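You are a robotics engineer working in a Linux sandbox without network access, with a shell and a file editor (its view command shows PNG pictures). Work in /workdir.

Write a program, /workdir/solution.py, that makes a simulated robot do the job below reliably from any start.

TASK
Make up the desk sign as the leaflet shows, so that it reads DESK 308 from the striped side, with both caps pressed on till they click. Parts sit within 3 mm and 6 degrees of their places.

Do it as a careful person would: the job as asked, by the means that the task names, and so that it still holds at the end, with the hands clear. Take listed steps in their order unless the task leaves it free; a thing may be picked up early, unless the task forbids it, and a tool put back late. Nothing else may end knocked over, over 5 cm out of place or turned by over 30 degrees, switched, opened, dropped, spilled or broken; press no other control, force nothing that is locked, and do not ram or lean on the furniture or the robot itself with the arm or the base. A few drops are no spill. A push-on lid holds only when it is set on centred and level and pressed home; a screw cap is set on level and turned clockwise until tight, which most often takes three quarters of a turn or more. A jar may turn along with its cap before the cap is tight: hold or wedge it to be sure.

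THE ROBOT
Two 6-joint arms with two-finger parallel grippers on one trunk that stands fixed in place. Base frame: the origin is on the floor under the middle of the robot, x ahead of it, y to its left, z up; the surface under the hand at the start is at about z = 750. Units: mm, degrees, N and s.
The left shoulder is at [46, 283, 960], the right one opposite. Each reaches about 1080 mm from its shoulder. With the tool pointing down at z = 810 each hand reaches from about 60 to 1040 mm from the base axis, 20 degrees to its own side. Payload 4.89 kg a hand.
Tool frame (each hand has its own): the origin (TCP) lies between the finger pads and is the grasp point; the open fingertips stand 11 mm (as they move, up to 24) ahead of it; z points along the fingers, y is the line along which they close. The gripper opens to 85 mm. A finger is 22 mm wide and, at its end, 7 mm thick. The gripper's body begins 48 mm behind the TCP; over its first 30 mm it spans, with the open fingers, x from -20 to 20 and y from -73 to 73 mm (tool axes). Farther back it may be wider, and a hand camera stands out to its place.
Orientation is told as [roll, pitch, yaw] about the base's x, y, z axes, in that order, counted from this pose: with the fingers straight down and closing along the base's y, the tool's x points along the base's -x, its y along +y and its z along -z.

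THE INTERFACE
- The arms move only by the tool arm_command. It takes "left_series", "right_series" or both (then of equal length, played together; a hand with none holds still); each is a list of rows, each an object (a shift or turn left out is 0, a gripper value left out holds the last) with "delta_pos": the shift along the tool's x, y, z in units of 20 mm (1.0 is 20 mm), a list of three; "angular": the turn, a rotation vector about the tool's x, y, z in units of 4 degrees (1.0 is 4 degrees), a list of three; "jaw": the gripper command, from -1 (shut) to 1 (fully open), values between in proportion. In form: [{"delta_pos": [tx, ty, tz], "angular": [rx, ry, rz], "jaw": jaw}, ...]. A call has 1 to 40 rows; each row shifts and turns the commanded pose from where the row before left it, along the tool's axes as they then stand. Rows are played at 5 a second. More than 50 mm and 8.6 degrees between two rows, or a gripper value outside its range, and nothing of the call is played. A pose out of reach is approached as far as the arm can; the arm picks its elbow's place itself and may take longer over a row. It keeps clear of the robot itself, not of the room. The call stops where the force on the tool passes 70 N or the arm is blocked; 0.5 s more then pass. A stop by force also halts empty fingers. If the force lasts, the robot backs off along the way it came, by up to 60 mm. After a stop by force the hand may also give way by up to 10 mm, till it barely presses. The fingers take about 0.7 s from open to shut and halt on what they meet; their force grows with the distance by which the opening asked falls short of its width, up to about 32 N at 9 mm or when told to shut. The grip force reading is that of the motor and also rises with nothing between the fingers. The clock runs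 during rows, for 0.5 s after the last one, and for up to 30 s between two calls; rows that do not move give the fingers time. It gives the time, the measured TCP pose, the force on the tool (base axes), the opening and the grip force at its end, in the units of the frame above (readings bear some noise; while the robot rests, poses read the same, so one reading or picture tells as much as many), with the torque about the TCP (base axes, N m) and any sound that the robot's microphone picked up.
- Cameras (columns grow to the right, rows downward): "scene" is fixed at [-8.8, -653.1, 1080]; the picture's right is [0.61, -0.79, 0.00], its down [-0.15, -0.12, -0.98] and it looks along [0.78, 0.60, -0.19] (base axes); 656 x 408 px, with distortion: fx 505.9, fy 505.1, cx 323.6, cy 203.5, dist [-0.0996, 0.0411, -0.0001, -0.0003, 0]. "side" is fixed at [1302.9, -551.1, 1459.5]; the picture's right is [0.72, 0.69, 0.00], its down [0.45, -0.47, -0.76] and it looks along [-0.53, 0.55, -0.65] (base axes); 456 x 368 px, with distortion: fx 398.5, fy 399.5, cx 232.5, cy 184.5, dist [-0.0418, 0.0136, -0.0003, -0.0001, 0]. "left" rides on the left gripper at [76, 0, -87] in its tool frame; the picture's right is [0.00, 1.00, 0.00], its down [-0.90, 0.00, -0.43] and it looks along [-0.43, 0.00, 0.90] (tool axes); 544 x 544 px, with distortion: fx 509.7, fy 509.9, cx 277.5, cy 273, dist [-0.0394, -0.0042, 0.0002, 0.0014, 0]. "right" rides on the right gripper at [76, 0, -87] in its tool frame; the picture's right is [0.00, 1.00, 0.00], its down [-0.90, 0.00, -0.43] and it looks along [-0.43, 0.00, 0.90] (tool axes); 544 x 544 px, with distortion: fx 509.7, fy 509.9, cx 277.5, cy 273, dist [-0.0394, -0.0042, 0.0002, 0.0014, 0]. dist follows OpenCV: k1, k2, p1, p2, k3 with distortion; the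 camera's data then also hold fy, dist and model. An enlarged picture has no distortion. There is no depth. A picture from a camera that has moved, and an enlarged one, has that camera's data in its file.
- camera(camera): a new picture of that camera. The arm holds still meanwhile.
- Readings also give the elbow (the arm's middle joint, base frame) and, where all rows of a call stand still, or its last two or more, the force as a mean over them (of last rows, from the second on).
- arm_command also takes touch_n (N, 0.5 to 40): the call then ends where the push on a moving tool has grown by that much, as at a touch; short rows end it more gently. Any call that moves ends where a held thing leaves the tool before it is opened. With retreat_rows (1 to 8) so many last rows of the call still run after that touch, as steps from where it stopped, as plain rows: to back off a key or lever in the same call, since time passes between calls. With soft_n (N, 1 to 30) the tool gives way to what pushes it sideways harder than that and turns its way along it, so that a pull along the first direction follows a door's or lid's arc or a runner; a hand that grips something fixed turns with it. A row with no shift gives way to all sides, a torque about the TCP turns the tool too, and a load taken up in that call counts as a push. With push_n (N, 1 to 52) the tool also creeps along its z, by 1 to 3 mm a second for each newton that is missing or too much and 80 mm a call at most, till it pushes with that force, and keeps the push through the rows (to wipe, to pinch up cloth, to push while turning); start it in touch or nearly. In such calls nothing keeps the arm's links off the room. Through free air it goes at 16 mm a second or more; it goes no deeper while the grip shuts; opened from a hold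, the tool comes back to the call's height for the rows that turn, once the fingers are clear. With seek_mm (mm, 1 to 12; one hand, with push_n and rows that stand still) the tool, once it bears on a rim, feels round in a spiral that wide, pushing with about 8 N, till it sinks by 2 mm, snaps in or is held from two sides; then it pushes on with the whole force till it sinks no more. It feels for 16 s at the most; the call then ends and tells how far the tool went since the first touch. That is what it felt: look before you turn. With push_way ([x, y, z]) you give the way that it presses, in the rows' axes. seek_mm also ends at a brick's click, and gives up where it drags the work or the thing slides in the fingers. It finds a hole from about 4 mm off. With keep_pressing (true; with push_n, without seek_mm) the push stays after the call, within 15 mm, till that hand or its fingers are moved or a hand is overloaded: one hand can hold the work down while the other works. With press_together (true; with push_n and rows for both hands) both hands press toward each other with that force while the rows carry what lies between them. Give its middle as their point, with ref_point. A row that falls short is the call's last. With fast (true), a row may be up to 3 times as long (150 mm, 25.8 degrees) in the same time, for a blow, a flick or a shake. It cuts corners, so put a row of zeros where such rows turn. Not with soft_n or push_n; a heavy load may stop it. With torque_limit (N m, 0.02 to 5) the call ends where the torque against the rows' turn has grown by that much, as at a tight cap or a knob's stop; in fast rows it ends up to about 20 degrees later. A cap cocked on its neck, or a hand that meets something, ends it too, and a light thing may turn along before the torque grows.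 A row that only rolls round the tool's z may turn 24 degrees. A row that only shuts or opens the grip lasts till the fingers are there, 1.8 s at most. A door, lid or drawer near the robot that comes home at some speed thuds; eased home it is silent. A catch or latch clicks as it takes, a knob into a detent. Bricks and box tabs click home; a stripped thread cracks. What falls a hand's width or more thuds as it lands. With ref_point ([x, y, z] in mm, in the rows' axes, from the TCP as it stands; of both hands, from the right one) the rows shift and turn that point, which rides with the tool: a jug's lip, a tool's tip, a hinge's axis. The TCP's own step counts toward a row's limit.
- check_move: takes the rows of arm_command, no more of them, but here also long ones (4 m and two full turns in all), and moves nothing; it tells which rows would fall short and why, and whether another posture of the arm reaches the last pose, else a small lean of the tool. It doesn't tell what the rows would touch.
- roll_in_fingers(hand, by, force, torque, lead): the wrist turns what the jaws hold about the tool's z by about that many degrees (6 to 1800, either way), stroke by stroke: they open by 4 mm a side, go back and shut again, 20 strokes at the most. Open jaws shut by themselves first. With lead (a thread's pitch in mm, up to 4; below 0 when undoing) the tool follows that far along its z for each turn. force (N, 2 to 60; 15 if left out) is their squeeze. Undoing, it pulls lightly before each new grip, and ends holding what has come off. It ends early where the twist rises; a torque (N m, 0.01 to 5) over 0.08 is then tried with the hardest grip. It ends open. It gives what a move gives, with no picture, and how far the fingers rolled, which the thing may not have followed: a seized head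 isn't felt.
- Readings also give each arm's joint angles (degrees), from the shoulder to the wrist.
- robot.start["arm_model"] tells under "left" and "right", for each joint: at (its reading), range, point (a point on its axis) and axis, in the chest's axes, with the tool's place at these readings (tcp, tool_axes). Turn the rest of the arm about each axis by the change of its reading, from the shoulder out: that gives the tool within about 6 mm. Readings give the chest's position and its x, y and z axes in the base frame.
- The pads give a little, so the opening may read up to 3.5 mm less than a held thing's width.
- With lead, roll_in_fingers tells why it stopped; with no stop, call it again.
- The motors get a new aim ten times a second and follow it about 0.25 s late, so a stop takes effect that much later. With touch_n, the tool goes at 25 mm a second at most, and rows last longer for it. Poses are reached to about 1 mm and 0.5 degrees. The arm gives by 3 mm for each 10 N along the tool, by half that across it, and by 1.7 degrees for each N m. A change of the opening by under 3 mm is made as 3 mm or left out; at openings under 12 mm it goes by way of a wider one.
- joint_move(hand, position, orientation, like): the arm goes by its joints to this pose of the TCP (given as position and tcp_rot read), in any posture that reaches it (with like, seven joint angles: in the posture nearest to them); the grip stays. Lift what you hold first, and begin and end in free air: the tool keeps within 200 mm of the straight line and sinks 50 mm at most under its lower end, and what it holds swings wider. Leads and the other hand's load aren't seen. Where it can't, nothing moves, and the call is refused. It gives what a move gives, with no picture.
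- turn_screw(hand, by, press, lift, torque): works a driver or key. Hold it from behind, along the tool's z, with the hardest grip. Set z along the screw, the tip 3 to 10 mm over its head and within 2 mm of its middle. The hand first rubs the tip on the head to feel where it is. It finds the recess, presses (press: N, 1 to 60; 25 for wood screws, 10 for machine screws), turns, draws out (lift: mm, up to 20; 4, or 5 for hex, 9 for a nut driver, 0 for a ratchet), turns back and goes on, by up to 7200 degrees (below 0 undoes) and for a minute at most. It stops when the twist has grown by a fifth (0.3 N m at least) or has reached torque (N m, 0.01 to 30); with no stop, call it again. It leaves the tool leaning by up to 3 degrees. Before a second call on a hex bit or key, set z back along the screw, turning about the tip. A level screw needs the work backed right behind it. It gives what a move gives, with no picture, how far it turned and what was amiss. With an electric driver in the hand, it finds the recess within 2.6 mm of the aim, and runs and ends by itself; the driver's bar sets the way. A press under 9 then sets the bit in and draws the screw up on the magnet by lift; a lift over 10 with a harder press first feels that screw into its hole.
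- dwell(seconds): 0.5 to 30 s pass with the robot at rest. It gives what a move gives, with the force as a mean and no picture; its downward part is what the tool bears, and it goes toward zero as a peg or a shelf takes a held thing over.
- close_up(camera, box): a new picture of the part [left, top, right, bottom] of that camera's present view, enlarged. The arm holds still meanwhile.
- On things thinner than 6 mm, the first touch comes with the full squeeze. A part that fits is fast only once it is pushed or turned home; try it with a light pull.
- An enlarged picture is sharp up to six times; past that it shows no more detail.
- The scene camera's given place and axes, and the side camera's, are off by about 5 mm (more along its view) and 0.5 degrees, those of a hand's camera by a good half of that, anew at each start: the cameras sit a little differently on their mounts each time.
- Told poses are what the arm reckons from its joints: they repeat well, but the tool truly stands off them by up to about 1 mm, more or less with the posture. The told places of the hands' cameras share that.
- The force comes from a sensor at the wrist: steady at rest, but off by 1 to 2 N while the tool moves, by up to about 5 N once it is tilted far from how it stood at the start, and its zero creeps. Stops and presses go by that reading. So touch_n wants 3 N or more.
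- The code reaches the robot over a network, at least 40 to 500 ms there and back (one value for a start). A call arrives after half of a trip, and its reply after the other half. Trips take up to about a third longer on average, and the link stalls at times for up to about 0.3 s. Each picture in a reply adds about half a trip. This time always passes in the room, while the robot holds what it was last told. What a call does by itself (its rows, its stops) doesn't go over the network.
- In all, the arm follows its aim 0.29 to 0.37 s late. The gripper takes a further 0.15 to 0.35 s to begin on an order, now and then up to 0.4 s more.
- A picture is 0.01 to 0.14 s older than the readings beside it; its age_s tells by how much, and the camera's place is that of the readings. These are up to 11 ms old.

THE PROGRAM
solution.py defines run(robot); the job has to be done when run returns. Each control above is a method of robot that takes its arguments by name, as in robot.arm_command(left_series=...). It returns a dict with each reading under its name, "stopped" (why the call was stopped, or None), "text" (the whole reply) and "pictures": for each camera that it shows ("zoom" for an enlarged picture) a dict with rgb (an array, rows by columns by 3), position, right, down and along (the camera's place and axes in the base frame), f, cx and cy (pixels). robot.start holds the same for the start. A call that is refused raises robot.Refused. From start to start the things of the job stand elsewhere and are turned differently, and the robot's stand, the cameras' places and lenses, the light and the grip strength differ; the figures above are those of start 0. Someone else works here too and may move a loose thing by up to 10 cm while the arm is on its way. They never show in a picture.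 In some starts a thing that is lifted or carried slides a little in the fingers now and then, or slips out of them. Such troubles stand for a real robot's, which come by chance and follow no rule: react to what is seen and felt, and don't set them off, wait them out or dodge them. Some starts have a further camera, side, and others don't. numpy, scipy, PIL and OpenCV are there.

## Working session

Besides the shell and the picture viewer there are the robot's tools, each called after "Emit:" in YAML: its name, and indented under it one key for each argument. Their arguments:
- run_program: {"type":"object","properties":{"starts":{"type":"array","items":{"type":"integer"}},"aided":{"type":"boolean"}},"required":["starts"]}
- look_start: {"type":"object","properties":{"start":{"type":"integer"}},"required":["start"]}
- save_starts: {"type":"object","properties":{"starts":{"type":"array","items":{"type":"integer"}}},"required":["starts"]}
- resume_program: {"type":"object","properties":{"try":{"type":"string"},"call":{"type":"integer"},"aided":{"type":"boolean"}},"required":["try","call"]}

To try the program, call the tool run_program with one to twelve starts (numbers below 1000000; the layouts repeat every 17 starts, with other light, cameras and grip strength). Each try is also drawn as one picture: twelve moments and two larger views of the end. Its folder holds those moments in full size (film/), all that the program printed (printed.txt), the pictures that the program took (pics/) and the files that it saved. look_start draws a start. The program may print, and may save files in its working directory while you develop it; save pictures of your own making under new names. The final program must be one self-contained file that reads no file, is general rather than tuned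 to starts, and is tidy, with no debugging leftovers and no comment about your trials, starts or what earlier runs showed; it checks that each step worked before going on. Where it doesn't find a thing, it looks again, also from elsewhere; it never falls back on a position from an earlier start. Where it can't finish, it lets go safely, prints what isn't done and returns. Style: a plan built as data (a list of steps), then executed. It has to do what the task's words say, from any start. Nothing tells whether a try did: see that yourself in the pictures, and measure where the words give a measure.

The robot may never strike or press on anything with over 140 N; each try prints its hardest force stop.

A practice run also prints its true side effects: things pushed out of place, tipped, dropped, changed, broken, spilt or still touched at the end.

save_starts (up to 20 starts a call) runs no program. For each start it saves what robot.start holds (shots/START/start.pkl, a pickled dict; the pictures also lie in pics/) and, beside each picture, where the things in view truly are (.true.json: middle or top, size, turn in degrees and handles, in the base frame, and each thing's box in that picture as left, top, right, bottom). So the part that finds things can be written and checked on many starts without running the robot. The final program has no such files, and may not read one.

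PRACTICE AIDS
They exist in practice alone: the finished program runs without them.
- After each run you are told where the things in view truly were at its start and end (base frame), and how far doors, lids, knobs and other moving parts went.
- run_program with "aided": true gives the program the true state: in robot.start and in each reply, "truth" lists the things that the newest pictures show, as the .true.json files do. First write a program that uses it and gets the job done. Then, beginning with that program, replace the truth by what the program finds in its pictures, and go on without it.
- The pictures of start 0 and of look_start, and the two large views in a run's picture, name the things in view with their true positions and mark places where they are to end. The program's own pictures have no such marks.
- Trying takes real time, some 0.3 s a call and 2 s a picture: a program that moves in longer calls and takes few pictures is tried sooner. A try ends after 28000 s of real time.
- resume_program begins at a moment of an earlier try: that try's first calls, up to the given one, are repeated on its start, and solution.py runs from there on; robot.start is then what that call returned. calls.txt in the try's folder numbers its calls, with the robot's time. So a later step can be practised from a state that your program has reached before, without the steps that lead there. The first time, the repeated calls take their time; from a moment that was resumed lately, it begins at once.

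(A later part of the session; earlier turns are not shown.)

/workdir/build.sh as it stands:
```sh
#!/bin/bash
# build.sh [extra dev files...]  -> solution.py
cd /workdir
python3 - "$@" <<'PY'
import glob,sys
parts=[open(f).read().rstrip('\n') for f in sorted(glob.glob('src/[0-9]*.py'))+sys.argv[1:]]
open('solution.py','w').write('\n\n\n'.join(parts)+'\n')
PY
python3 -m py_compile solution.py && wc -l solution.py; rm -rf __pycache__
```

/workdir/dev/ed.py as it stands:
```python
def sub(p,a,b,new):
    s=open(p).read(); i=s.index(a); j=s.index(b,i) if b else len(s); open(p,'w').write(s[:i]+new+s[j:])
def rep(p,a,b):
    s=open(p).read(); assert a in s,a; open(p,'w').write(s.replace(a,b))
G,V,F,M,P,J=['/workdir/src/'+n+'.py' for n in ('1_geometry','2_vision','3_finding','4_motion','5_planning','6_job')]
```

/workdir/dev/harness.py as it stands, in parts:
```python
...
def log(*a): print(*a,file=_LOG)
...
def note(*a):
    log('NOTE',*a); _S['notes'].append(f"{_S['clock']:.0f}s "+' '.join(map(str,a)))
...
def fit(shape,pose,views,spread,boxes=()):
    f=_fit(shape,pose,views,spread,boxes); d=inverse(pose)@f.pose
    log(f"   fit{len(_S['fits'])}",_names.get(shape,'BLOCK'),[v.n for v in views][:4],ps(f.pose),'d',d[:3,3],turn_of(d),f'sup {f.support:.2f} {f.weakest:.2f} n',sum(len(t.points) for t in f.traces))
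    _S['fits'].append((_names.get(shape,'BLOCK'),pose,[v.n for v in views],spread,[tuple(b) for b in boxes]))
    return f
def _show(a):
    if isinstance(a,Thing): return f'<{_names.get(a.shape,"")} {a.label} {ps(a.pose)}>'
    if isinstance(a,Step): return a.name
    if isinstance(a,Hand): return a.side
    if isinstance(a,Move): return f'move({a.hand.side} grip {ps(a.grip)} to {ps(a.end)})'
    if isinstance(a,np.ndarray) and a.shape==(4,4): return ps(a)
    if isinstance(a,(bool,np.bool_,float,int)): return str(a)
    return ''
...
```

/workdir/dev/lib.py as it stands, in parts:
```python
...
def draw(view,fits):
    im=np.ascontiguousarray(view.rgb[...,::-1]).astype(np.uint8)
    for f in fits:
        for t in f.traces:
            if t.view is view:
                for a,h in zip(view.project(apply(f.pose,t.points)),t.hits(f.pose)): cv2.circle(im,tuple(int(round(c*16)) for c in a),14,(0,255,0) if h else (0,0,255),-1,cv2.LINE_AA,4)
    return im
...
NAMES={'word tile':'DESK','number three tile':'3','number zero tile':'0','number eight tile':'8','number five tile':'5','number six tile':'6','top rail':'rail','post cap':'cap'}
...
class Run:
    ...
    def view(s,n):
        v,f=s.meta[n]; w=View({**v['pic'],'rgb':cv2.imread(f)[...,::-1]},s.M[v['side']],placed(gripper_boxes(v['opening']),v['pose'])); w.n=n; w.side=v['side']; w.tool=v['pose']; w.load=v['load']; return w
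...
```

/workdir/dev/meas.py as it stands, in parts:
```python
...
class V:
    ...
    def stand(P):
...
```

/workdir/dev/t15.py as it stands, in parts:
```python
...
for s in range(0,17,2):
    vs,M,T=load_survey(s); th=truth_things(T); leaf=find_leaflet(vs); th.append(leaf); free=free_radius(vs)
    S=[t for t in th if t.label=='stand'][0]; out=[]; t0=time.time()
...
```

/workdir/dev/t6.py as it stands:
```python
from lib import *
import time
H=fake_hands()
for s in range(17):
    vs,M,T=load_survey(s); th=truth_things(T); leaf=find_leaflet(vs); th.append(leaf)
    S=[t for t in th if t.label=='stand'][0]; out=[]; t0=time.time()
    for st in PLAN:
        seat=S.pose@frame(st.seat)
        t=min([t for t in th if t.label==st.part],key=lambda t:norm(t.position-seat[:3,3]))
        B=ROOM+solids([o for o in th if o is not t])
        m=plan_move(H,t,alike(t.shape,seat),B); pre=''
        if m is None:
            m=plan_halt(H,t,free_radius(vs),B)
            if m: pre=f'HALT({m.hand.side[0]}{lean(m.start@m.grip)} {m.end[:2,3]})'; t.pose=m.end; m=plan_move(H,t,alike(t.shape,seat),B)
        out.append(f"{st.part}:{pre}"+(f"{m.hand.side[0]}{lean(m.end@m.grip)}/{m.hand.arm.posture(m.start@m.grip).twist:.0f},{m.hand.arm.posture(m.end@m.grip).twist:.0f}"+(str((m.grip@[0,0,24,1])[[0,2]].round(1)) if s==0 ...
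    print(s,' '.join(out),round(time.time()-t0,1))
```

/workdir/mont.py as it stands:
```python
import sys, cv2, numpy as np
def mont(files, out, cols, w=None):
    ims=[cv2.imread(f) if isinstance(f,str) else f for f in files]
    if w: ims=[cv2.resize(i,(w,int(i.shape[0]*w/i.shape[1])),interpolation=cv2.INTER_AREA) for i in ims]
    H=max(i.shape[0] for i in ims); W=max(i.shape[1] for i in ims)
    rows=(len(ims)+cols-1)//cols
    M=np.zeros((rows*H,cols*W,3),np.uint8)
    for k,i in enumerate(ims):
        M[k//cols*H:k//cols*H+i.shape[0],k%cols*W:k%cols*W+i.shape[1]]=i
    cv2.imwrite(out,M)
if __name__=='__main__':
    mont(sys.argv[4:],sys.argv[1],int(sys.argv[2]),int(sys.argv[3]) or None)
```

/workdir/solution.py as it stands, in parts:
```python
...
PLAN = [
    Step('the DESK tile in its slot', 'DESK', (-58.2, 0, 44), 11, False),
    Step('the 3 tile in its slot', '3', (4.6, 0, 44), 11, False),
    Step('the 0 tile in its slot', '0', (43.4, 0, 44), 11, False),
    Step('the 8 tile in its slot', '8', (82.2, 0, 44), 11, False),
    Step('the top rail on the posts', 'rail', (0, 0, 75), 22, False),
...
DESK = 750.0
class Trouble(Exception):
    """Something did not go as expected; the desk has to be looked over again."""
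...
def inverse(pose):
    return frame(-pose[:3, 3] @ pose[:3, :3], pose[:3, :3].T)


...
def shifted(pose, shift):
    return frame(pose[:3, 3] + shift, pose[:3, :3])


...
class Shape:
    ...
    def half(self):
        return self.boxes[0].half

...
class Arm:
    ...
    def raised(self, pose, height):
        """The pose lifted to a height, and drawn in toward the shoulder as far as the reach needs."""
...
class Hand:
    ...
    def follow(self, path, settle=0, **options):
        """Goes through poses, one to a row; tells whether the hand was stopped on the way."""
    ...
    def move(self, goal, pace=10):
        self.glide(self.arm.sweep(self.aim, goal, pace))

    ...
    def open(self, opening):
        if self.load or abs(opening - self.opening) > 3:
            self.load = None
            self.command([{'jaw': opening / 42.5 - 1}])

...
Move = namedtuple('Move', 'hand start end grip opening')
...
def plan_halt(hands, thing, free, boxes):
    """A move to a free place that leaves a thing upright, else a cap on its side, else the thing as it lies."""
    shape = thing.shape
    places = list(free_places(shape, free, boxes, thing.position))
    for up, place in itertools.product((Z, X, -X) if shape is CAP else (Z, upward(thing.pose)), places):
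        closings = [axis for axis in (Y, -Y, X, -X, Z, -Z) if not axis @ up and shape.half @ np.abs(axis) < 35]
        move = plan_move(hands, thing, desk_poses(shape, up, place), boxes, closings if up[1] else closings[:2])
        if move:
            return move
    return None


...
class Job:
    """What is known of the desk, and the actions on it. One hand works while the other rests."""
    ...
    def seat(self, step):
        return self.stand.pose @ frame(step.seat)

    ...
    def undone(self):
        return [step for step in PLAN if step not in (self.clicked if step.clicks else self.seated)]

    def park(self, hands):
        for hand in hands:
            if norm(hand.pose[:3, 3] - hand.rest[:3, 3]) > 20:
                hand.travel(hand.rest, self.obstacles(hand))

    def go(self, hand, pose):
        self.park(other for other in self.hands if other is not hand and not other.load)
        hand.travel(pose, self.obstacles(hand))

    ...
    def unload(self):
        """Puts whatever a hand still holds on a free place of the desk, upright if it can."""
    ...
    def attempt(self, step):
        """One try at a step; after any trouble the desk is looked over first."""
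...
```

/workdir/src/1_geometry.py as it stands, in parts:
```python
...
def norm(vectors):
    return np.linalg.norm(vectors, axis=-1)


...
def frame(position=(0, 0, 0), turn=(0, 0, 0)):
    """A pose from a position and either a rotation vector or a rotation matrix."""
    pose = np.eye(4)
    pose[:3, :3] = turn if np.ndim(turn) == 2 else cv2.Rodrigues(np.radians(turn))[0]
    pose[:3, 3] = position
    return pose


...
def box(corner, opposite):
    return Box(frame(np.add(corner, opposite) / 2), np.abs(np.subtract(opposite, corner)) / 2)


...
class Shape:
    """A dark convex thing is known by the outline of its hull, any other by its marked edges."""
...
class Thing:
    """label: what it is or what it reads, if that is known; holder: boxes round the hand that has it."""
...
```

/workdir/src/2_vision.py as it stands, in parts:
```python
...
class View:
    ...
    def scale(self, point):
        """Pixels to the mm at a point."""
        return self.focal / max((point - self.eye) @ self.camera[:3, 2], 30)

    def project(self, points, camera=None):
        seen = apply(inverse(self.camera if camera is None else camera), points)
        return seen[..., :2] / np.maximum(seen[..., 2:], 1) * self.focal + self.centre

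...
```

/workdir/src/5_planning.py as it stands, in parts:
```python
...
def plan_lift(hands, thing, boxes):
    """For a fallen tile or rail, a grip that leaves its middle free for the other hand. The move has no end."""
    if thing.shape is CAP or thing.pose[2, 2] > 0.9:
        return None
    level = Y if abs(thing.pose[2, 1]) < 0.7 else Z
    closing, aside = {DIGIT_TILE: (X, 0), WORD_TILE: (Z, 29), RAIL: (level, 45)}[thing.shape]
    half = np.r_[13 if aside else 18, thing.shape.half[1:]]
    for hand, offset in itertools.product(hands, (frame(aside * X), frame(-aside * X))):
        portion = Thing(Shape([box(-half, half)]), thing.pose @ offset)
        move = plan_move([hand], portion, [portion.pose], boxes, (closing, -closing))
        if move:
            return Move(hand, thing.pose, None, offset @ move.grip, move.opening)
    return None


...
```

```bash
cd /workdir/dev && cat >> lib.py <<'E'
def fake_leaflet(s,T):
    t=[(t['centre'],t['yaw']) for t in T if 'leaf' in t['name']]
    c,y=t[0] if t else {2:((1152,246,883),-90),10:((1146,330,883),-85),16:((1135,340,883),-88)}[s]
    return Thing(Shape([box((-232,-6,-150),(232,150,152))]),frame(c,y*Z)@frame(-30*Y,-25*X),'leaflet')
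E
sed -i 's/leaf=find_leaflet(vs)/leaf=fake_leaflet(s,T)/' t15.py t6.py; python3 t15.py | cut -c1-250; python3 t6.py | grep -E "HALT|NONE" | cut -c1-250
```

```text
0 [661.  10.] DESK:r0 tw-164 [0,0,0]45/5[  1. -11.] | 3:l0 tw-106 [0,0,0]45/0[ -0. -11.] | 0:l0 tw-106 [0,0,0]45/0[ -0. -11.] | 8:l0 tw74 [0,0,0]45/0[ -0. -11.] | rail:r10 tw-164 [0,0,0]45/0[ -0. -11.] 1.0
2 [780. -68.] DESK:l0 tw-16 [0,0,0]45/5[  1. -11.] | 3:l15 tw-124 [0,0,0]51/35[6. 8.] | 0:l0 tw74 [0,0,0]45/0[ -0. -11.] | 8:l0 tw74 [0,0,0]45/0[  0. -11.] | rail:l0 tw164 [0,0,0]45/0[  0. -11.] 1.5
4 [891.  24.] DESK:l0 tw-16 [0,0,0]HALT45/5[  1. -11.] | 3:r0 tw-74 [0,0,0]45/5[ -1. -11.] | 0:r0 tw106 [0,0,0]45/0[  0. -11.] | 8:r0 tw106 [0,0,0]45/0[  0. -11.] | rail:r0 tw-164 [0,0,0]45/5[  1. -10.] 1.3
6 [651.  33.] DESK:l20 tw-16 [0,0,0]HALTNONE | 3:r10 tw88 [0,0,0]37/20[4. 0.] | 0:r30 tw88 [0,0,0]HALTNONE | 8:r0 tw-74 [0,0,0]45/0[  0. -11.] | rail:r0 tw16 [0,0,0]HALT45/0[0. 0.] 133.5
8 [816. -11.] DESK:r0 tw-164 [0,0,0]45/5[  1. -11.] | 3:l0 tw-106 [0,0,0]45/0[  0. -11.] | 0:l0 tw-106 [0,0,0]45/0[  0. -11.] | 8:l0 tw74 [0,0,0]45/0[  0. -11.] | rail:l0 tw164 [0,0,0]45/0[  0. -11.] 0.9
10 [709.  87.] DESK:r0 tw16 [0,0,0]45/5[  1. -11.] | 3:r30 tw88 [0,0,0]HALTNONE | 0:r0 tw-74 [0,0,0]45/0[ -0. -11.] | 8:r0 tw106 [0,0,0]45/0[  0. -11.] | rail:r0 tw16 [0,0,0]HALT50/25[3. 0.] 77.7
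12 [837.  37.] DESK:r30 tw-164 [0,0,0]HALTNONE | 3:r10 tw88 [0,0,0]57/40[-7.  4.] | 0:r5 tw106 [0,0,0]40/0[ -0. -11.] | 8:r0 tw-74 [0,0,0]45/0[  0. -11.] | rail:r0 tw-164 [0,0,0]45/0[  0. -11.] 83.2
14 [852.  33.] DESK:l0 tw-16 [0,0,0]45/5[  1. -11.] | 3:r0 tw106 [0,0,0]45/0[  0. -11.] | 0:r0 tw106 [0,0,0]45/0[ -0. -11.] | 8:r0 tw-74 [0,0,0]45/0[ -0. -11.] | rail:r10 tw16 [0,0,0]45/0[ -0. -11.] 0.9
16 [676.   7.] DESK:l10 tw-16 [0,0,0]44/15[  3. -10.] | 3:r0 tw-74 [0,0,0]45/0[  0. -11.] | 0:NOLIFT halt18 | 8:r25 tw88 [0,0,0]HALT51/60[ 0. -6.] | rail:r10 tw-164 [0,0,0]45/0[  0. -11.] 72.2
3 DESK:r0/82,87 3:r0/76,83 0:HALT(l0 [578. 110.])r0/65,80 8:l35/61,42[6.4 8.3] rail:r0/-35,83 cap:r0/26,0 cap:r0/0,-15 2.1
4 DESK:HALT(r0 [ 610. -226.])l20/-43,53[ -3.7 -10.3] 3:HALT(r0 [578.  78.])l5/-53,54 0:l0/-107,55 8:l0/-100,57 rail:l5/90,54 cap:r10/15,-7 cap:r15/24,7[ 2.8 -2.9] 2.4
13 DESK:r0/88,-80 3:r5/85,-77 0:l10/-102,72 8:HALT(l0 [562. 142.])r20/73,-76[4.1 0.3] rail:r5/-65,-77 cap:r0/-8,7 cap:l0/11,13 2.5
15 DESK:r0/-93,-1 3:r0/-100,-1 0:HALT(l0 [530.  62.])r0/-116,-1 8:HALT(l0 [546. 110.])r0/-113,-1 rail:r0/-43,-1 cap:r10/3,-1 cap:r0/7,-1 2.5
```

```bash
cd /workdir/dev && cat > e6.py <<'E'
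from ed import *
rep(P,'''        if move:
            return Move(hand,''','''        if move and np.abs(move.grip[:3, 2]).max() > 0.98:
            return Move(hand,''')
rep(P,'''For a fallen tile or rail, a grip that''','''For a fallen tile or rail, a square grip that''')
E
python3 e6.py; cat > x_drop.py <<'E'
# experiment: let parts fall on the way, to exercise the recovery
_insert0=Job.insert; _dropped=set(); _rng=[None]
DROP_P=0.62
def insert(self,hand,step,end):
    if _rng[0] is None: _rng[0]=np.random.default_rng(int(np.asarray(hand.robot.start['pictures']['left']['rgb']).sum()))
    r=_rng[0]
    if step not in _dropped:
        _dropped.add(step)
        if r.random()<DROP_P:
            goal=end@inverse(hand.load.pose); u=r.random()
            hover=shifted(goal,(105-step.seat[2]+hand.load.shape.half[2])*Z)
            if u<0.55: pose=shifted(hover,(hand.pose[:3,3]-hover[:3,3])*(1,1,0)*r.uniform(0.2,1))
            elif u<0.88: pose=shifted(hover,goal[:3,1]*np.copysign(55,-goal[:3,1]@self.stand.pose[:3,1]))
            else: pose=shifted(hover,r.normal(0,5,3)*(1,1,0))
            self.go(hand,hand.arm.raised(pose,DESK+120))
            hand.open(hand.opening+14); hand.follow([],settle=8)
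            note('DROP',step.part,pose[:3,3].round())
            raise Trouble('dropped for test')
    _insert0(self,hand,step,end)
Job.insert=insert
def work(self):
    for step in PLAN:
        for _ in range(5):
            try:
                if step in self.undone(): self.attempt(step)
            except Trouble as trouble: self.stale=True
        note('STEP',step.part,'FAILED' if step in self.undone() else 'ok')
        if step in self.undone() and step.part=='rail': break
    self.unload(); self.park(self.hands)
Job.work=work
E
cd ..; ./build.sh dev/x_drop.py dev/harness.py; python3 -m pyflakes solution.py 2>&1 | head
```

```text
1724 solution.py
python3.13: No module named pyflakes
```

Emit:
run_program:
  starts: [28,29,30,31,32,33,35,38]
  aided: true

```text
start 28: the program ran to its end; ended at 1165 s after 519 calls; force stops 0; side effects: none; picture: runs/021_start28/film.png
truly, at the start (base frame, mm): sign stand middle [696.0, 112.0, 795.0], turned -106.0 degrees; word tile middle [862.0, -269.0, 784.0], turned -57.0 degrees; number three tile middle [903.0, -332.0, 784.0], turned -57.0 degrees; number zero tile middle [835.0, 157.0, 784.0], turned -103.0 degrees; number eight tile middle [859.0, 264.0, 784.0], turned -103.0 degrees; top rail middle [654.0, -179.0, 757.0], turned 136.0 degrees; post cap middle [750.0, -340.0, 758.0], turned 137.0 degrees; post cap middle [792.0, -424.0, 758.0], turned 97.0 degrees; number five tile middle [847.0, 211.0, 784.0], turned -103.0 degrees; slotted block middle [847.0, 211.0, 759.0], turned -103.0 degrees; number six tile middle [821.0, -206.0, 784.0], turned -57.0 degrees; desk sign leaflet middle [1077.0, 365.0, 883.0], turned -74.0 degrees
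truly, at the end (base frame, mm): sign stand middle [696.0, 112.0, 795.0], turned -106.0 degrees; word tile middle [713.0, 168.0, 794.0], turned -106.0 degrees; number three tile middle [695.0, 108.0, 794.0], turned -106.0 degrees; number zero tile middle [818.0, -18.0, 752.0], turned 150.0 degrees; number eight tile middle [859.0, 264.0, 784.0], turned -103.0 degrees; top rail middle [654.0, -179.0, 757.0], turned 136.0 degrees; post cap middle [750.0, -340.0, 758.0], turned 137.0 degrees; post cap middle [792.0, -424.0, 758.0], turned 97.0 degrees; number six tile middle [821.0, -206.0, 784.0], turned -57.0 degrees; slotted block middle [862.0, -269.0, 759.0], turned -57.0 degrees; number five tile middle [847.0, 211.0, 784.0], turned -103.0 degrees; slotted block middle [847.0, 211.0, 759.0], turned -103.0 degrees

start 29: the program ran to its end; ended at 2093 s after 930 calls; force stops 0; side effects: none; picture: runs/021_start29/film.png
truly, at the start (base frame, mm): sign stand middle [837.0, 37.0, 795.0], turned -179.0 degrees; word tile middle [827.0, -223.0, 784.0], turned -109.0 degrees; number three tile middle [803.0, -294.0, 784.0], turned -109.0 degrees; number zero tile middle [814.0, 309.0, 784.0], turned -114.0 degrees; number eight tile middle [858.0, 410.0, 784.0], turned -114.0 degrees; top rail middle [667.0, 88.0, 757.0], turned 92.0 degrees; post cap middle [1019.0, -133.0, 758.0], turned 84.0 degrees; post cap middle [729.0, -146.0, 758.0], turned -52.0 degrees; number five tile middle [836.0, 359.0, 784.0], turned -114.0 degrees; slotted block middle [836.0, 359.0, 759.0], turned -114.0 degrees; number six tile middle [851.0, -152.0, 784.0], turned -109.0 degrees; slotted block middle [827.0, -223.0, 759.0], turned -109.0 degrees
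truly, at the end (base frame, mm): sign stand middle [837.0, 37.0, 795.0], turned -179.0 degrees; word tile middle [845.0, -17.0, 760.0], turned 179.0 degrees; number three tile middle [819.0, -83.0, 752.0], turned 178.0 degrees; number zero tile middle [806.0, 236.0, 752.0], turned -179.0 degrees; number eight tile middle [858.0, 410.0, 784.0], turned -114.0 degrees; top rail middle [667.0, 88.0, 757.0], turned 92.0 degrees; post cap middle [1019.0, -133.0, 758.0], turned 84.0 degrees; post cap middle [729.0, -146.0, 758.0], turned -52.0 degrees; number five tile middle [836.0, 359.0, 784.0], turned -114.0 degrees; slotted block middle [836.0, 359.0, 759.0], turned -114.0 degrees; number six tile middle [851.0, -152.0, 784.0], turned -109.0 degrees; desk sign leaflet middle [1096.0, 345.0, 883.0], turned -77.0 degrees; slotted block middle [827.0, -223.0, 759.0], turned -109.0 degrees

start 30: the program ran to its end; ended at 1995 s after 772 calls; force stops 0; side effects: none; picture: runs/021_start30/film.png
truly, at the start (base frame, mm): sign stand middle [890.0, -44.0, 795.0], turned 91.0 degrees; word tile middle [874.0, -367.0, 784.0], turned -94.0 degrees; number three tile middle [869.0, -442.0, 784.0], turned -94.0 degrees; number zero tile middle [835.0, 139.0, 784.0], turned -92.0 degrees; number eight tile middle [839.0, 249.0, 784.0], turned -92.0 degrees; top rail middle [683.0, -3.0, 757.0], turned -93.0 degrees; post cap middle [783.0, -117.0, 758.0], turned 51.0 degrees; post cap middle [774.0, 28.0, 758.0], turned -90.0 degrees; number five tile middle [837.0, 194.0, 784.0], turned -92.0 degrees; slotted block middle [837.0, 194.0, 759.0], turned -92.0 degrees
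truly, at the end (base frame, mm): sign stand middle [890.0, -44.0, 795.0], turned 91.0 degrees; word tile middle [892.0, -102.0, 794.0], turned 91.0 degrees; number three tile middle [890.0, -39.0, 794.0], turned 91.0 degrees; number zero tile middle [937.0, 22.0, 761.0], turned 94.0 degrees; number eight tile middle [887.0, 39.0, 794.0], turned 91.0 degrees; top rail middle [826.0, -32.0, 757.0], turned -89.0 degrees; post cap middle [783.0, -117.0, 758.0], turned 51.0 degrees; post cap middle [774.0, 28.0, 758.0], turned -90.0 degrees
Not done: the 0 tile in its slot, the top rail on the posts, the left cap pressed on, the right cap pressed on

start 31: the program ran to its end; ended at 490 s after 206 calls; force stops 0; side effects: none; picture: runs/021_start31/film.png
truly, at the start (base frame, mm): sign stand middle [852.0, 34.0, 795.0], turned 53.0 degrees; word tile middle [908.0, -292.0, 784.0], turned -94.0 degrees; number three tile middle [903.0, -367.0, 784.0], turned -94.0 degrees; number zero tile middle [809.0, 222.0, 784.0], turned -121.0 degrees; number eight tile middle [866.0, 316.0, 784.0], turned -121.0 degrees; top rail middle [638.0, 47.0, 757.0], turned 61.0 degrees; post cap middle [780.0, -132.0, 758.0], turned -89.0 degrees; post cap middle [936.0, -153.0, 758.0], turned 97.0 degrees; number five tile middle [837.0, 269.0, 784.0], turned -121.0 degrees; number six tile middle [914.0, -217.0, 784.0], turned -94.0 degrees; slotted block middle [837.0, 269.0, 759.0], turned -121.0 degrees; slotted block middle [908.0, -292.0, 759.0], turned -94.0 degrees
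truly, at the end (base frame, mm): sign stand middle [852.0, 34.0, 795.0], turned 53.0 degrees; word tile middle [816.0, -13.0, 794.0], turned 53.0 degrees; number three tile middle [733.0, -147.0, 752.0], turned -97.0 degrees; number zero tile middle [809.0, 222.0, 784.0], turned -121.0 degrees; number eight tile middle [866.0, 316.0, 784.0], turned -121.0 degrees; top rail middle [638.0, 47.0, 757.0], turned 61.0 degrees; post cap middle [783.0, -130.0, 758.0], turned -85.0 degrees; post cap middle [936.0, -153.0, 758.0], turned 97.0 degrees; number six tile middle [913.0, -217.0, 784.0], turned -95.0 degrees; slotted block middle [907.0, -292.0, 759.0], turned -94.0 degrees

start 32: the program ran to its end; ended at 2545 s after 1234 calls; force stops 0; side effects: none; picture: runs/021_start32/film.png
truly, at the start (base frame, mm): sign stand middle [869.0, -198.0, 795.0], turned -173.0 degrees; word tile middle [659.0, -345.0, 784.0], turned -93.0 degrees; number three tile middle [655.0, -420.0, 784.0], turned -93.0 degrees; number zero tile middle [876.0, 21.0, 784.0], turned -52.0 degrees; number eight tile middle [809.0, 109.0, 784.0], turned -52.0 degrees; top rail middle [632.0, -21.0, 757.0], turned 67.0 degrees; post cap middle [792.0, -52.0, 758.0], turned 134.0 degrees; post cap middle [767.0, -341.0, 758.0], turned -131.0 degrees; number six tile middle [663.0, -270.0, 784.0], turned -93.0 degrees; slotted block middle [659.0, -345.0, 759.0], turned -93.0 degrees; number five tile middle [843.0, 65.0, 784.0], turned -52.0 degrees; slotted block middle [843.0, 65.0, 759.0], turned -52.0 degrees
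truly, at the end (base frame, mm): sign stand middle [869.0, -198.0, 795.0], turned -173.0 degrees; word tile middle [927.0, -191.0, 794.0], turned -173.0 degrees; number three tile middle [787.0, -280.0, 778.0], turned -172.0 degrees; number zero tile middle [826.0, -204.0, 794.0], turned -173.0 degrees; number eight tile middle [788.0, -209.0, 794.0], turned -173.0 degrees; top rail middle [869.0, -198.0, 825.0], turned 7.0 degrees; post cap middle [769.0, -67.0, 758.0], turned -143.0 degrees; post cap middle [978.0, -184.0, 840.0], turned -124.0 degrees
Not done: the 3 tile in its slot, the right cap pressed on

start 33: the program ran to its end; ended at 1112 s after 460 calls; force stops 0; side effects: none; picture: runs/021_start33/film.png
truly, at the start (base frame, mm): sign stand middle [676.0, 7.0, 795.0], turned 64.0 degrees; word tile middle [793.0, -310.0, 784.0], turned -55.0 degrees; number three tile middle [836.0, -371.0, 784.0], turned -55.0 degrees; number zero tile middle [878.0, 162.0, 784.0], turned -61.0 degrees; number eight tile middle [825.0, 258.0, 784.0], turned -61.0 degrees; top rail middle [955.0, 196.0, 757.0], turned 98.0 degrees; post cap middle [913.0, -224.0, 758.0], turned 89.0 degrees; post cap middle [864.0, -81.0, 758.0], turned 179.0 degrees; number five tile middle [852.0, 210.0, 784.0], turned -61.0 degrees; slotted block middle [852.0, 210.0, 759.0], turned -61.0 degrees; number six tile middle [750.0, -248.0, 784.0], turned -55.0 degrees; slotted block middle [793.0, -310.0, 759.0], turned -55.0 degrees
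truly, at the end (base frame, mm): sign stand middle [676.0, 7.0, 795.0], turned 64.0 degrees; word tile middle [652.0, -39.0, 813.0], turned 64.0 degrees; number three tile middle [772.0, -25.0, 752.0], turned 67.0 degrees; number zero tile middle [878.0, 162.0, 784.0], turned -61.0 degrees; number eight tile middle [825.0, 258.0, 784.0], turned -61.0 degrees; top rail middle [955.0, 196.0, 757.0], turned 98.0 degrees; post cap middle [913.0, -224.0, 758.0], turned 89.0 degrees; post cap middle [864.0, -81.0, 758.0], turned 179.0 degrees; number six tile middle [750.0, -248.0, 784.0], turned -55.0 degrees; slotted block middle [793.0, -310.0, 759.0], turned -55.0 degrees; number five tile middle [852.0, 210.0, 784.0], turned -61.0 degrees; slotted block middle [852.0, 210.0, 759.0], turned -61.0 degrees

start 35: the program ran to its end; ended at 671 s after 301 calls; force stops 0; side effects: none; picture: runs/021_start35/film.png
truly, at the start (base frame, mm): sign stand middle [527.0, -291.0, 795.0], turned -68.0 degrees; word tile middle [891.0, -411.0, 784.0], turned -104.0 degrees; number three tile middle [873.0, -484.0, 784.0], turned -104.0 degrees; number zero tile middle [630.0, 113.0, 784.0], turned -116.0 degrees; number eight tile middle [678.0, 212.0, 784.0], turned -116.0 degrees; top rail middle [795.0, 7.0, 757.0], turned -120.0 degrees; post cap middle [777.0, -195.0, 758.0], turned 0.0 degrees; post cap middle [843.0, -198.0, 758.0], turned 122.0 degrees; number five tile middle [654.0, 163.0, 784.0], turned -116.0 degrees; slotted block middle [654.0, 163.0, 759.0], turned -116.0 degrees
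truly, at the end (base frame, mm): sign stand middle [527.0, -291.0, 795.0], turned -68.0 degrees; word tile middle [788.0, -385.0, 752.0], turned -73.0 degrees; number three tile middle [873.0, -484.0, 784.0], turned -104.0 degrees; number zero tile middle [630.0, 113.0, 784.0], turned -116.0 degrees; number eight tile middle [678.0, 212.0, 784.0], turned -116.0 degrees; top rail middle [795.0, 7.0, 757.0], turned -120.0 degrees; post cap middle [777.0, -195.0, 758.0], turned 0.0 degrees; post cap middle [843.0, -198.0, 758.0], turned 122.0 degrees; slotted block middle [891.0, -411.0, 759.0], turned -104.0 degrees; number six tile middle [908.0, -338.0, 784.0], turned -104.0 degrees

start 38: the program ran to its end; ended at 273 s after 126 calls; force stops 0; side effects: none; picture: runs/021_start38/film.png
truly, at the start (base frame, mm): sign stand middle [891.0, 24.0, 795.0], turned 110.0 degrees; word tile middle [932.0, -282.0, 784.0], turned -107.0 degrees; number three tile middle [910.0, -353.0, 784.0], turned -107.0 degrees; number zero tile middle [893.0, 223.0, 784.0], turned -77.0 degrees; number eight tile middle [869.0, 330.0, 784.0], turned -77.0 degrees; top rail middle [688.0, 16.0, 757.0], turned -111.0 degrees; post cap middle [800.0, -341.0, 758.0], turned -28.0 degrees; post cap middle [728.0, -132.0, 758.0], turned 118.0 degrees; slotted block middle [932.0, -282.0, 759.0], turned -107.0 degrees; number five tile middle [881.0, 276.0, 784.0], turned -77.0 degrees
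truly, at the end (base frame, mm): sign stand middle [891.0, 24.0, 795.0], turned 110.0 degrees; word tile middle [560.0, 69.0, 752.0], turned -52.0 degrees; number three tile middle [909.0, -353.0, 784.0], turned -107.0 degrees; number zero tile middle [893.0, 223.0, 784.0], turned -77.0 degrees; number eight tile middle [869.0, 330.0, 784.0], turned -77.0 degrees; top rail middle [688.0, 16.0, 757.0], turned -111.0 degrees; post cap middle [800.0, -341.0, 758.0], turned -28.0 degrees; post cap middle [728.0, -132.0, 758.0], turned 118.0 degrees
```

```bash
cd /workdir && cat > dev/nt <<'E'
#!/bin/bash
for d in /workdir/runs/$1_start*; do echo "== ${d##*start}"; grep -v "dropped for test\|heard thud\|^  *[\^~]*$\|^    \|in g$\|in run$\|in work$\|in attempt$" $d/notes.txt | sed -e 's/TROUBLE in //; s/the //g; s/File "[^"]*", //; s/Traceback.*//; s/\. / /g' | tr '\n' '|' | cut -c1-${W:-1100}; echo; done
E
chmod +x dev/nt; dev/nt 021
```

```text
== 28
152s DROP DESK [ 856 -252  897.]|257s advance tile is not where it was|418s STEP DESK ok|476s STEP 3 ok|510s DROP 0 [802 138 897.]|776s advance 0 was not found|1017s advance 0 was not found|1145s set_down|1165s CRASH |  line 1553, in advance|  line 1548, in take|  line 1697, in _show|  line 1656, in ps|TypeError: 'NoneType' object is not subscriptable||END 1165.2s undone 5|

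== 29
154s insert DESK tile slipped out of fingers|358s advance tile cannot be gripped where it is|491s advance DESK was not found|620s advance DESK was not found|806s advance DESK was not found|806s STEP DESK FAILED|917s DROP 3 [ 820 -103  896.]|1125s advance 3 was not found|1379s advance 3 was not found|1626s advance 3 was not found|1889s advance 3 was not found|1889s STEP 3 FAILED|2000s DROP 0 [806 201 896.]|2093s CRASH |  line 1553, in advance|  line 1548, in take|  line 1697, in _show|  line 1656, in ps|TypeError: 'NoneType' object is not subscriptable||END 2092.8s undone 7|

== 30
203s STEP DESK ok|265s STEP 3 ok|309s DROP 0 [945   3 896.]|554s advance 0 was not found|812s advance tile cannot be gripped where it is|1102s advance 0 was not found|1196s advance tile is not where it was|1196s STEP 0 FAILED|1335s set_down|1444s STEP 8 ok|1479s DROP rail [825 -32 881.]|1582s advance rail cannot be gripped where it is|1707s advance rail cannot be gripped where it is|1835s advance rail cannot be gripped where it is|1960s advance rail cannot be gripped where it is|1960s STEP rail FAILED|END 1994.7s undone 4|

== 31
165s insert DESK tile slipped out of fingers|332s STEP DESK ok|365s insert 3 tile slipped out of fingers|490s CRASH |  line 1553, in advance|  line 1548, in take|  line 1697, in _show|  line 1656, in ps|TypeError: 'NoneType' object is not subscriptable||END 489.7s undone 6|

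== 32
191s STEP DESK ok|222s DROP 3 [ 786 -281  896.]|382s advance 3 was not found|563s advance 3 was not found|812s advance 3 was not found|983s advance 3 was not found|983s STEP 3 FAILED|1105s set_down|1170s STEP 0 ok|1215s set_down|1278s STEP 8 ok|1337s STEP rail ok|1368s DROP cap [ 927 -149  882.]|1557s insert cap does not go in|1571s set_down|1727s STEP cap ok|1765s DROP cap [ 726 -123  879.]|1941s insert cap does not go in|1954s set_down|2136s insert cap does not go in|2148s set_down|2330s insert cap does not go in|2343s set_down|2526s insert cap does not go in|2526s STEP cap FAILED|2538s set_down|END 2544.6s undone 2|

== 33
169s DROP DESK [646 -54 896.]|341s advance DESK was not found|525s advance DESK was not found|672s advance DESK was not found|849s advance DESK was not found|849s STEP DESK FAILED|978s DROP 3 [677  12 896.]|1111s CRASH |  line 1553, in advance|  line 1548, in take|  line 1697, in _show|  line 1656, in ps|TypeError: 'NoneType' object is not subscriptable||END 1111.4s undone 7|

== 35
163s DROP DESK [ 805 -375  896.]|292s advance DESK was not found|424s advance DESK was not found|539s advance DESK was not found|671s CRASH |  line 1553, in advance|  line 1548, in take|  line 1697, in _show|  line 1656, in ps|TypeError: 'NoneType' object is not subscriptable||END 671.1s undone 7|

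== 38
153s set_down DESK tile slipped out of fingers|273s CRASH |  line 1553, in advance|  line 1548, in take|  line 1697, in _show|  line 1656, in ps|TypeError: 'NoneType' object is not subscriptable||END 273.0s undone 7|
```

```bash
cd /workdir/dev && sed -i 's/to {ps(a.end)})/to {a.end is not None and ps(a.end)})/' harness.py && cat >> lib.py <<'E'
def examines(name):
    """(label, position, view numbers, fit numbers, result line, truth of loose things at the time)"""
    import re; out=[]; cur=None; T={}
    for l in open(sorted(glob.glob(f'/workdir/runs/*{name}'))[-1]+'/log.txt'):
        if m:=re.match(r'\s+TRUE (.*) \((.*)\) (\S+) (\S+)',l): T.setdefault(m[1],[]).append((np.array(eval(m[2])),eval(m[3]),eval(m[4])))
        if m:=re.match(r'>> examine <(\w*) (\w*) \[([^\]]*)\]',l): cur=dict(label=m[2],pos=np.array(m[3].split(),float),views=[],fits=[])
        elif cur and (m:=re.match(r'\s+#(\d+) PIC',l)): cur['views'].append(int(m[1]))
        elif cur and (m:=re.match(r'\s+fit(\d+)',l)): cur['fits'].append(int(m[1]))
        elif cur and l.startswith('<< examine'):
            cur['res']=re.sub(r'\s+',' ',l[11:]); c=[(norm(t[0]-cur['pos']),k,t) for k,v in T.items() if 'tile' in k or 'cap' in k or 'rail' in k for t in v[-(2 if 'cap' in k else 1):]]
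            cur['true']=min(c,key=lambda x:x[0]); out.append(cur); cur=None
    return out
E
cat > t18.py <<'E'
from lib import *
for s in (28,29,30,31,32,33,35,38):
    print('==',s); far=0
    for e in examines(f'021_start{s}'):
        d,k,t=e['true']
        if d>45: far+=1; print('   far',e['pos'].round().astype(int),end='') if far<9 else 0; continue
        if t[2]<3 and abs(t[0][2]-784)<1 or (e['label']=='rail' and t[2]<3): continue
        print('\n ',e['label'],e['pos'].round().astype(int),e['views'],NAMES[k],t[0].astype(int),t[1],t[2],'->',e['res'][:60] if e['res'][0]=='T' else 'F',end='')
    print('\n  far',far)
E
python3 t18.py | sed 's/  */ /g' | cut -c1-260
```

```text
== 28

 [ 861 -268 784] [113, 115, 117] DESK [ 857 -251 796] -107.0 0 -> F
 [ 861 -268 784] [156, 158, 160] DESK [ 857 -251 796] -107.0 0 -> True <WORD DESK [ 856.6 -250.4 796. ][-106.3 0. -0. ]> cpu 3 far [442 227 766]
 spot [763 146 775] [277, 279, 281] 0 [773 146 752] 173.0 90 -> F far [ 856 -264 775] far [1203 -149 757] far [1191 -13 758] far [833 158 777] far [442 281 763] far [1205 -75 756] far [1203 -239 757]
 spot [760 143 776] [389, 391, 393] 0 [773 146 752] 173.0 90 -> F
 spot [764 147 774] [493, 495, 497] 0 [773 146 752] 173.0 90 -> True <DIGIT [773. 146.2 752.5][-7.6 0. 90. ]> cpu 5.2 
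 [818 -18 752] [515, 517, 519] 0 [818 -18 752] 150.0 90 -> True <DIGIT [818.1 -17.8 752.5][-29.8 0. 90. ]> cpu 0.4 
 far 15
== 29
 far [1169 45 764] far [1093 25 758] far [922 25 785]
 spot [831 -17 778] [151, 153, 155] DESK [844 -20 759] -179.0 76 -> True <WORD [843.8 -20.4 758.9][ 0.5 -0.6 -75.1]> cpu 6.2 far [ 824 -221 776]
 spot [833 -20 779] [197, 199, 201] DESK [844 -20 759] -179.0 76 -> F far [ 680 -660 761] far [ 825 -220 775] far [925 27 785]
 spot [835 -18 777] [257, 259, 261] DESK [844 -20 759] -179.0 76 -> F far [925 25 786]
 spot [831 -18 778] [323, 325, 327] DESK [844 -20 759] -179.0 76 -> F
 spot [819 -36 786] [456, 458, 460] DESK [845 -17 760] 179.0 75 -> F
 spot [1016 -133 761] [534, 536, 538] cap [1019 -133 758] 84.0 0 -> True <CAP cap [1019.4 -132.9 757.8][113.4 0. 0. ]> cpu 2.3 
 spot [824 -33 778] [574, 576, 578] DESK [845 -17 760] 179.0 75 -> F
 spot [811 -71 770] [638, 640, 642] 3 [819 -83 752] 178.0 90 -> F
 spot [ 810 -103 770] [644, 646, 648] 3 [819 -83 752] 178.0 90 -> F
 spot [830 -20 784] [684, 686, 688] DESK [845 -17 760] 179.0 75 -> F
 spot [819 -36 784] [808, 810, 812] DESK [845 -17 760] 179.0 75 -> F
 spot [798 239 769] [926, 928, 930] 0 [806 236 752] -179.0 90 -> True <DIGIT [806.4 235.8 752.5][ 0.5 0. 90. ]> cpu 2.5 
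 far 30
== 30
 far [1192 -64 760] far [831 137 776] far [936 50 765]
 spot [ 781 -117 766] [190, 192, 194] cap [ 783 -117 758] 51.0 0 -> True <CAP cap [ 783.9 -117. 757.8][-170.8 0. -0. ]> cpu 4.7 
 spot [894 24 811] [197, 199, 201] 0 [893 24 805] 91.0 0 -> F far [846 65 764] far [872 63 774] far [803 142 770] far [831 139 775] far [ 868 -356 779]
 spot [891 25 813] [289, 291, 293] 0 [893 24 805] 91.0 0 -> F
 spot [877 -67 773] [316, 318, 320] 3 [890 -40 794] 91.0 0 -> F
 spot [ 877 -121 773] [384, 386, 388] DESK [ 891 -102 794] 91.0 0 -> F
 spot [892 24 811] [391, 393, 395] 0 [893 24 805] 91.0 0 -> F
 spot [875 -8 776] [424, 426, 428] 3 [890 -40 794] 91.0 0 -> F
 8 [562 94 778] [544, 546, 548] 8 [561 95 778] -30.0 1 -> True <DIGIT 8 [561.1 94.3 778. ][-29.6 -0. 0. ]> cpu 0.3 
 far 13
== 31

 DESK [ 908 -292 784] [111, 113, 115] DESK [ 906 -292 784] -94.0 6 -> True <WORD DESK [ 905. -291.7 783. ][-94.7 -0.2 6.1]> cpu 0. far [867 120 762]
 spot [ 724 -150 778] [202, 204, 206] 3 [ 733 -147 752] -97.0 90 -> True <DIGIT [ 732.5 -147.6 752.5][-97. -0. -90.]> cpu 3.8 
 far 1
== 32

 spot [ 781 -279 777] [142, 144, 146] 3 [ 787 -280 778] -172.0 2 -> F far [ 656 -341 777] far [1134 -586 765]
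 spot [ 781 -281 778] [218, 220, 222] 3 [ 787 -280 778] -172.0 2 -> F far [ 649 -414 786] far [1116 -590 772] far [ 644 -344 805]
 spot [ 929 -205 785] [242, 244, 246] DESK [ 927 -191 794] -173.0 0 -> F far [1134 -588 766]
 spot [ 781 -279 777] [312, 314, 316] 3 [ 787 -280 778] -172.0 2 -> F far [ 649 -333 800] far [1146 -114 758]
 spot [ 932 -204 782] [350, 352, 354] DESK [ 927 -191 794] -173.0 0 -> F
 cap [ 940 -191 758] [362, 364, 366] DESK [ 927 -191 794] -173.0 0 -> F
 spot [ 780 -280 775] [426, 428, 430] 3 [ 787 -280 778] -172.0 2 -> F
 0 [530 62 778] [530, 532, 534] 0 [529 62 778] -30.0 1 -> True <DIGIT 0 [529.5 61.8 778. ][-29.4 -0. 0. ]> cpu 0.3 
 8 [530 62 778] [582, 584, 586] 8 [530 63 778] -30.0 1 -> True <DIGIT 8 [530. 63. 778.][-29.7 -0. -0. ]> cpu 0.3 
 cap [792 -51 758] [643, 645, 647] cap [792 -52 758] 134.0 0 -> True <CAP cap [791.1 -51.8 757.8][ 0. 0. -0.]> cpu 0.3 
 cap [914 -50 758] [696, 698, 700] cap [914 -51 758] 146.0 90 -> True <CAP cap [912.8 -52.1 757.8][ 56.6 -90. 0. ]> cpu 4.4 
 cap [ 767 -340 758] [792, 794, 796] cap [ 767 -341 758] -131.0 0 -> True <CAP cap [ 766.8 -340.1 757.8][ 0. 0. -0.]> cpu 0.3 
 spot [690 -3 762] [831, 833, 835] cap [691 -3 758] -89.0 90 -> True <CAP cap [689.7 -2.5 757.8][ 0.5 -90. 0. ]> cpu 1.5 
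 cap [ 725 -158 758] [884, 886, 888] cap [ 725 -159 758] -176.0 180 -> True <CAP cap [ 724.2 -158.3 757.8][0. 0. 0.]> cpu 0.3 
 cap [673 -2 758] [980, 982, 984] cap [674 -3 758] -145.0 180 -> True <CAP cap [672.7 -2.9 757.8][-0. -0. 0.]> cpu 0.3 
 cap [769 -66 758] [1075, 1077, 1079] cap [769 -67 758] -145.0 180 -> True <CAP cap [768.3 -66.4 757.8][ 0. -0. 0.]> cpu 0.4 
 cap [674 -2 758] [1171, 1173, 1175] cap [673 -3 758] -144.0 180 -> True <CAP cap [672.6 -2.4 757.8][-0. -0. -0.]> cpu 0.3 
 far 13
== 33

 spot [650 -34 817] [113, 115, 117] DESK [652 -39 813] 64.0 36 -> F far [727 63 770] far [ 788 -307 775] far [1146 -64 755]
 spot [653 -38 811] [181, 183, 185] DESK [652 -39 813] 64.0 36 -> F far [ 789 -308 775] far [718 40 771]
 spot [654 -33 811] [255, 257, 259] DESK [652 -39 813] 64.0 36 -> F far [ 786 -304 776]
 spot [651 -40 815] [315, 317, 319] DESK [652 -39 813] 64.0 36 -> F far [666 79 764] far [728 67 771]
 spot [757 -16 762] [456, 458, 460] 3 [772 -25 752] 67.0 90 -> True <DIGIT 3 [771.1 -25.1 752.5][ 66.9 0. -90. ]> cpu 4.1 
 far 13
== 35

 spot [ 766 -385 785] [123, 125, 127] DESK [ 788 -385 752] -73.0 90 -> F far [1147 -582 759] far [ 828 -466 786]
 spot [ 773 -389 781] [181, 183, 185] DESK [ 788 -385 752] -73.0 90 -> F far [ 889 -402 777] far [ 820 -474 794]
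 spot [ 768 -381 788] [239, 241, 243] DESK [ 788 -385 752] -73.0 90 -> F far [1193 421 777]
 spot [ 770 -386 782] [297, 299, 301] DESK [ 788 -385 752] -73.0 90 -> True <WORD [ 787.9 -386.8 752.5][106.8 -0. -90. ]> cpu 2.6 
 far 5
== 38
 far [ 927 -275 776] far [864 -20 763]
 spot [558 70 775] [122, 124, 126] DESK [560 69 752] -52.0 90 -> True <WORD [559.9 69.6 752.5][127.7 -0. -90. ]> cpu 1.9 
 far 2
```

```bash
cd /workdir/dev && cat > t19.py <<'E'
from lib import *
ims=[]
for s,ns in ((28,(113,115,117)),(28,(277,279,281)),(29,(197,199,201)),(29,(638,640,642)),(30,(197,199,201)),(32,(142,144,146)),(33,(113,115,117)),(35,(123,125,127))):
    r=Run(f'021_start{s}')
    for n in ns:
        v=r.view(n); im=draw(v,[]); cv2.drawContours(im,cv2.findContours(np.uint8(v.navy),cv2.RETR_LIST,1)[0],-1,(0,255,0),1); ims.append(im)
mont(ims,'/workdir/pics/m1.png',6,250)
E
python3 t19.py
```

```text
(no output)
```

View /workdir/pics/m1.png

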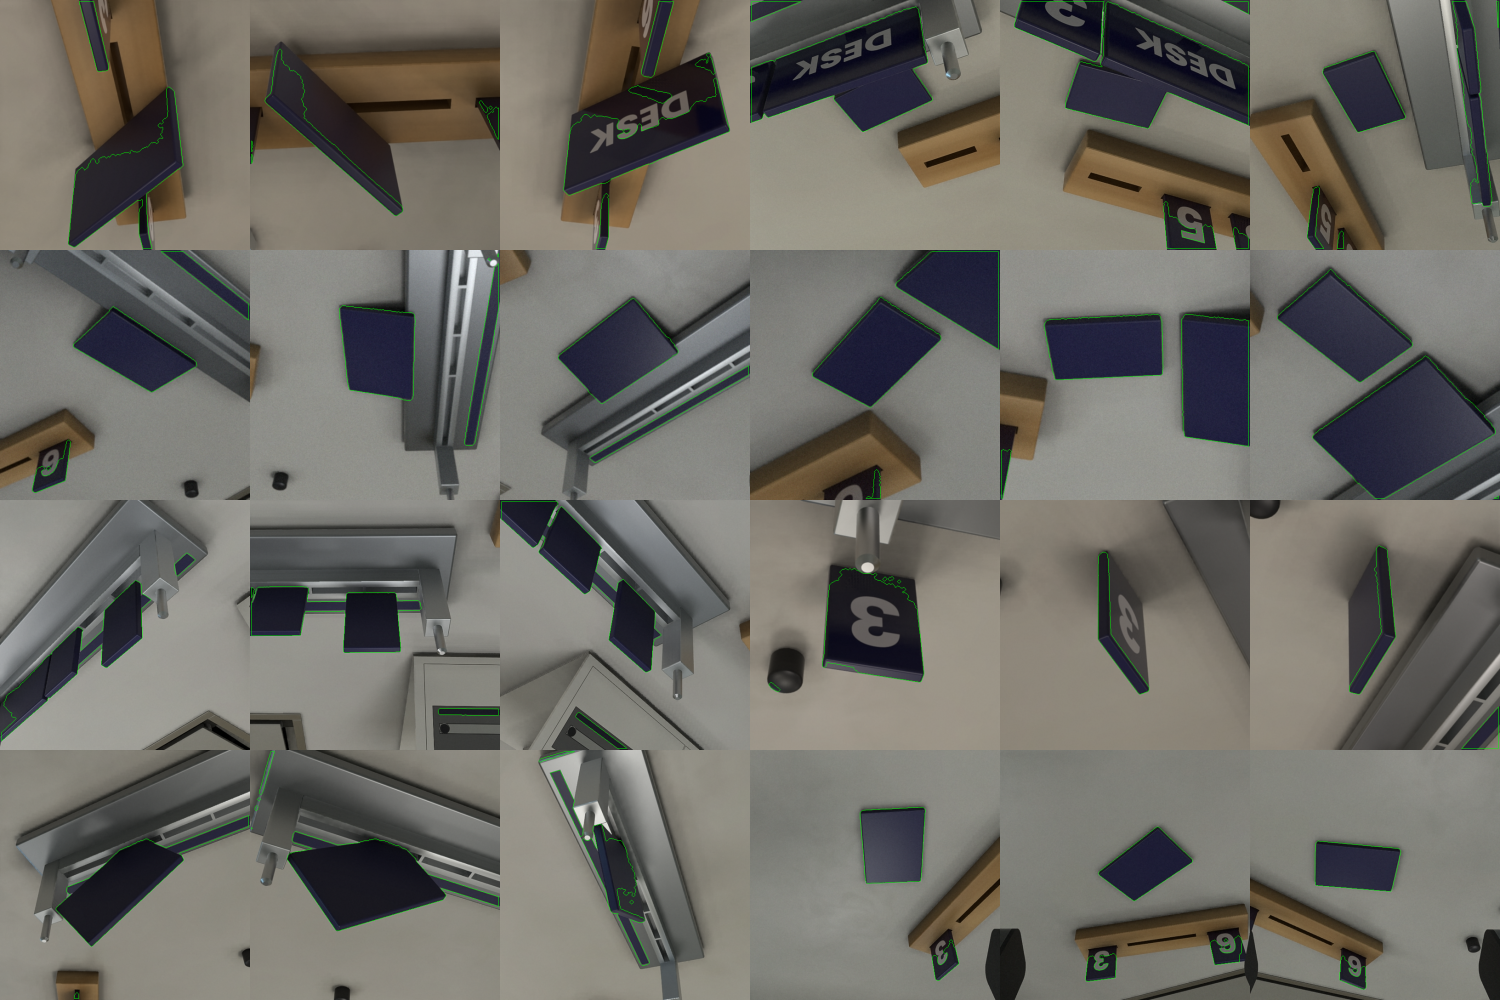

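```bash
cd /workdir/dev && cat > t19.py <<'E'
from lib import *
ims=[]
r=Run(f'021_start32')
for e in examines('021_start32'):
    d,k,t=e['true']
    if k!='post cap' or d>10 or e['views'][0]>1000: continue
    for n in e['views']:
        v=r.view(n); im=np.uint8(np.clip(v.rgb[...,::-1]*2.2,0,255)); c=t[0]; R=int(16*v.scale(c))
        im=cv2.resize(cv2.getRectSubPix(im,(2*R,2*R),tuple(map(float,v.project(c)))),(200,200),interpolation=cv2.INTER_CUBIC); cv2.putText(im,f'{t[2]} {v.scale(c):.1f}',(3,15),0,.5,(0,0,255)); ims.append(im)
mont(ims,'/workdir/pics/m1.png',6,200)
E
python3 t19.py
```

```text
(no output)
```

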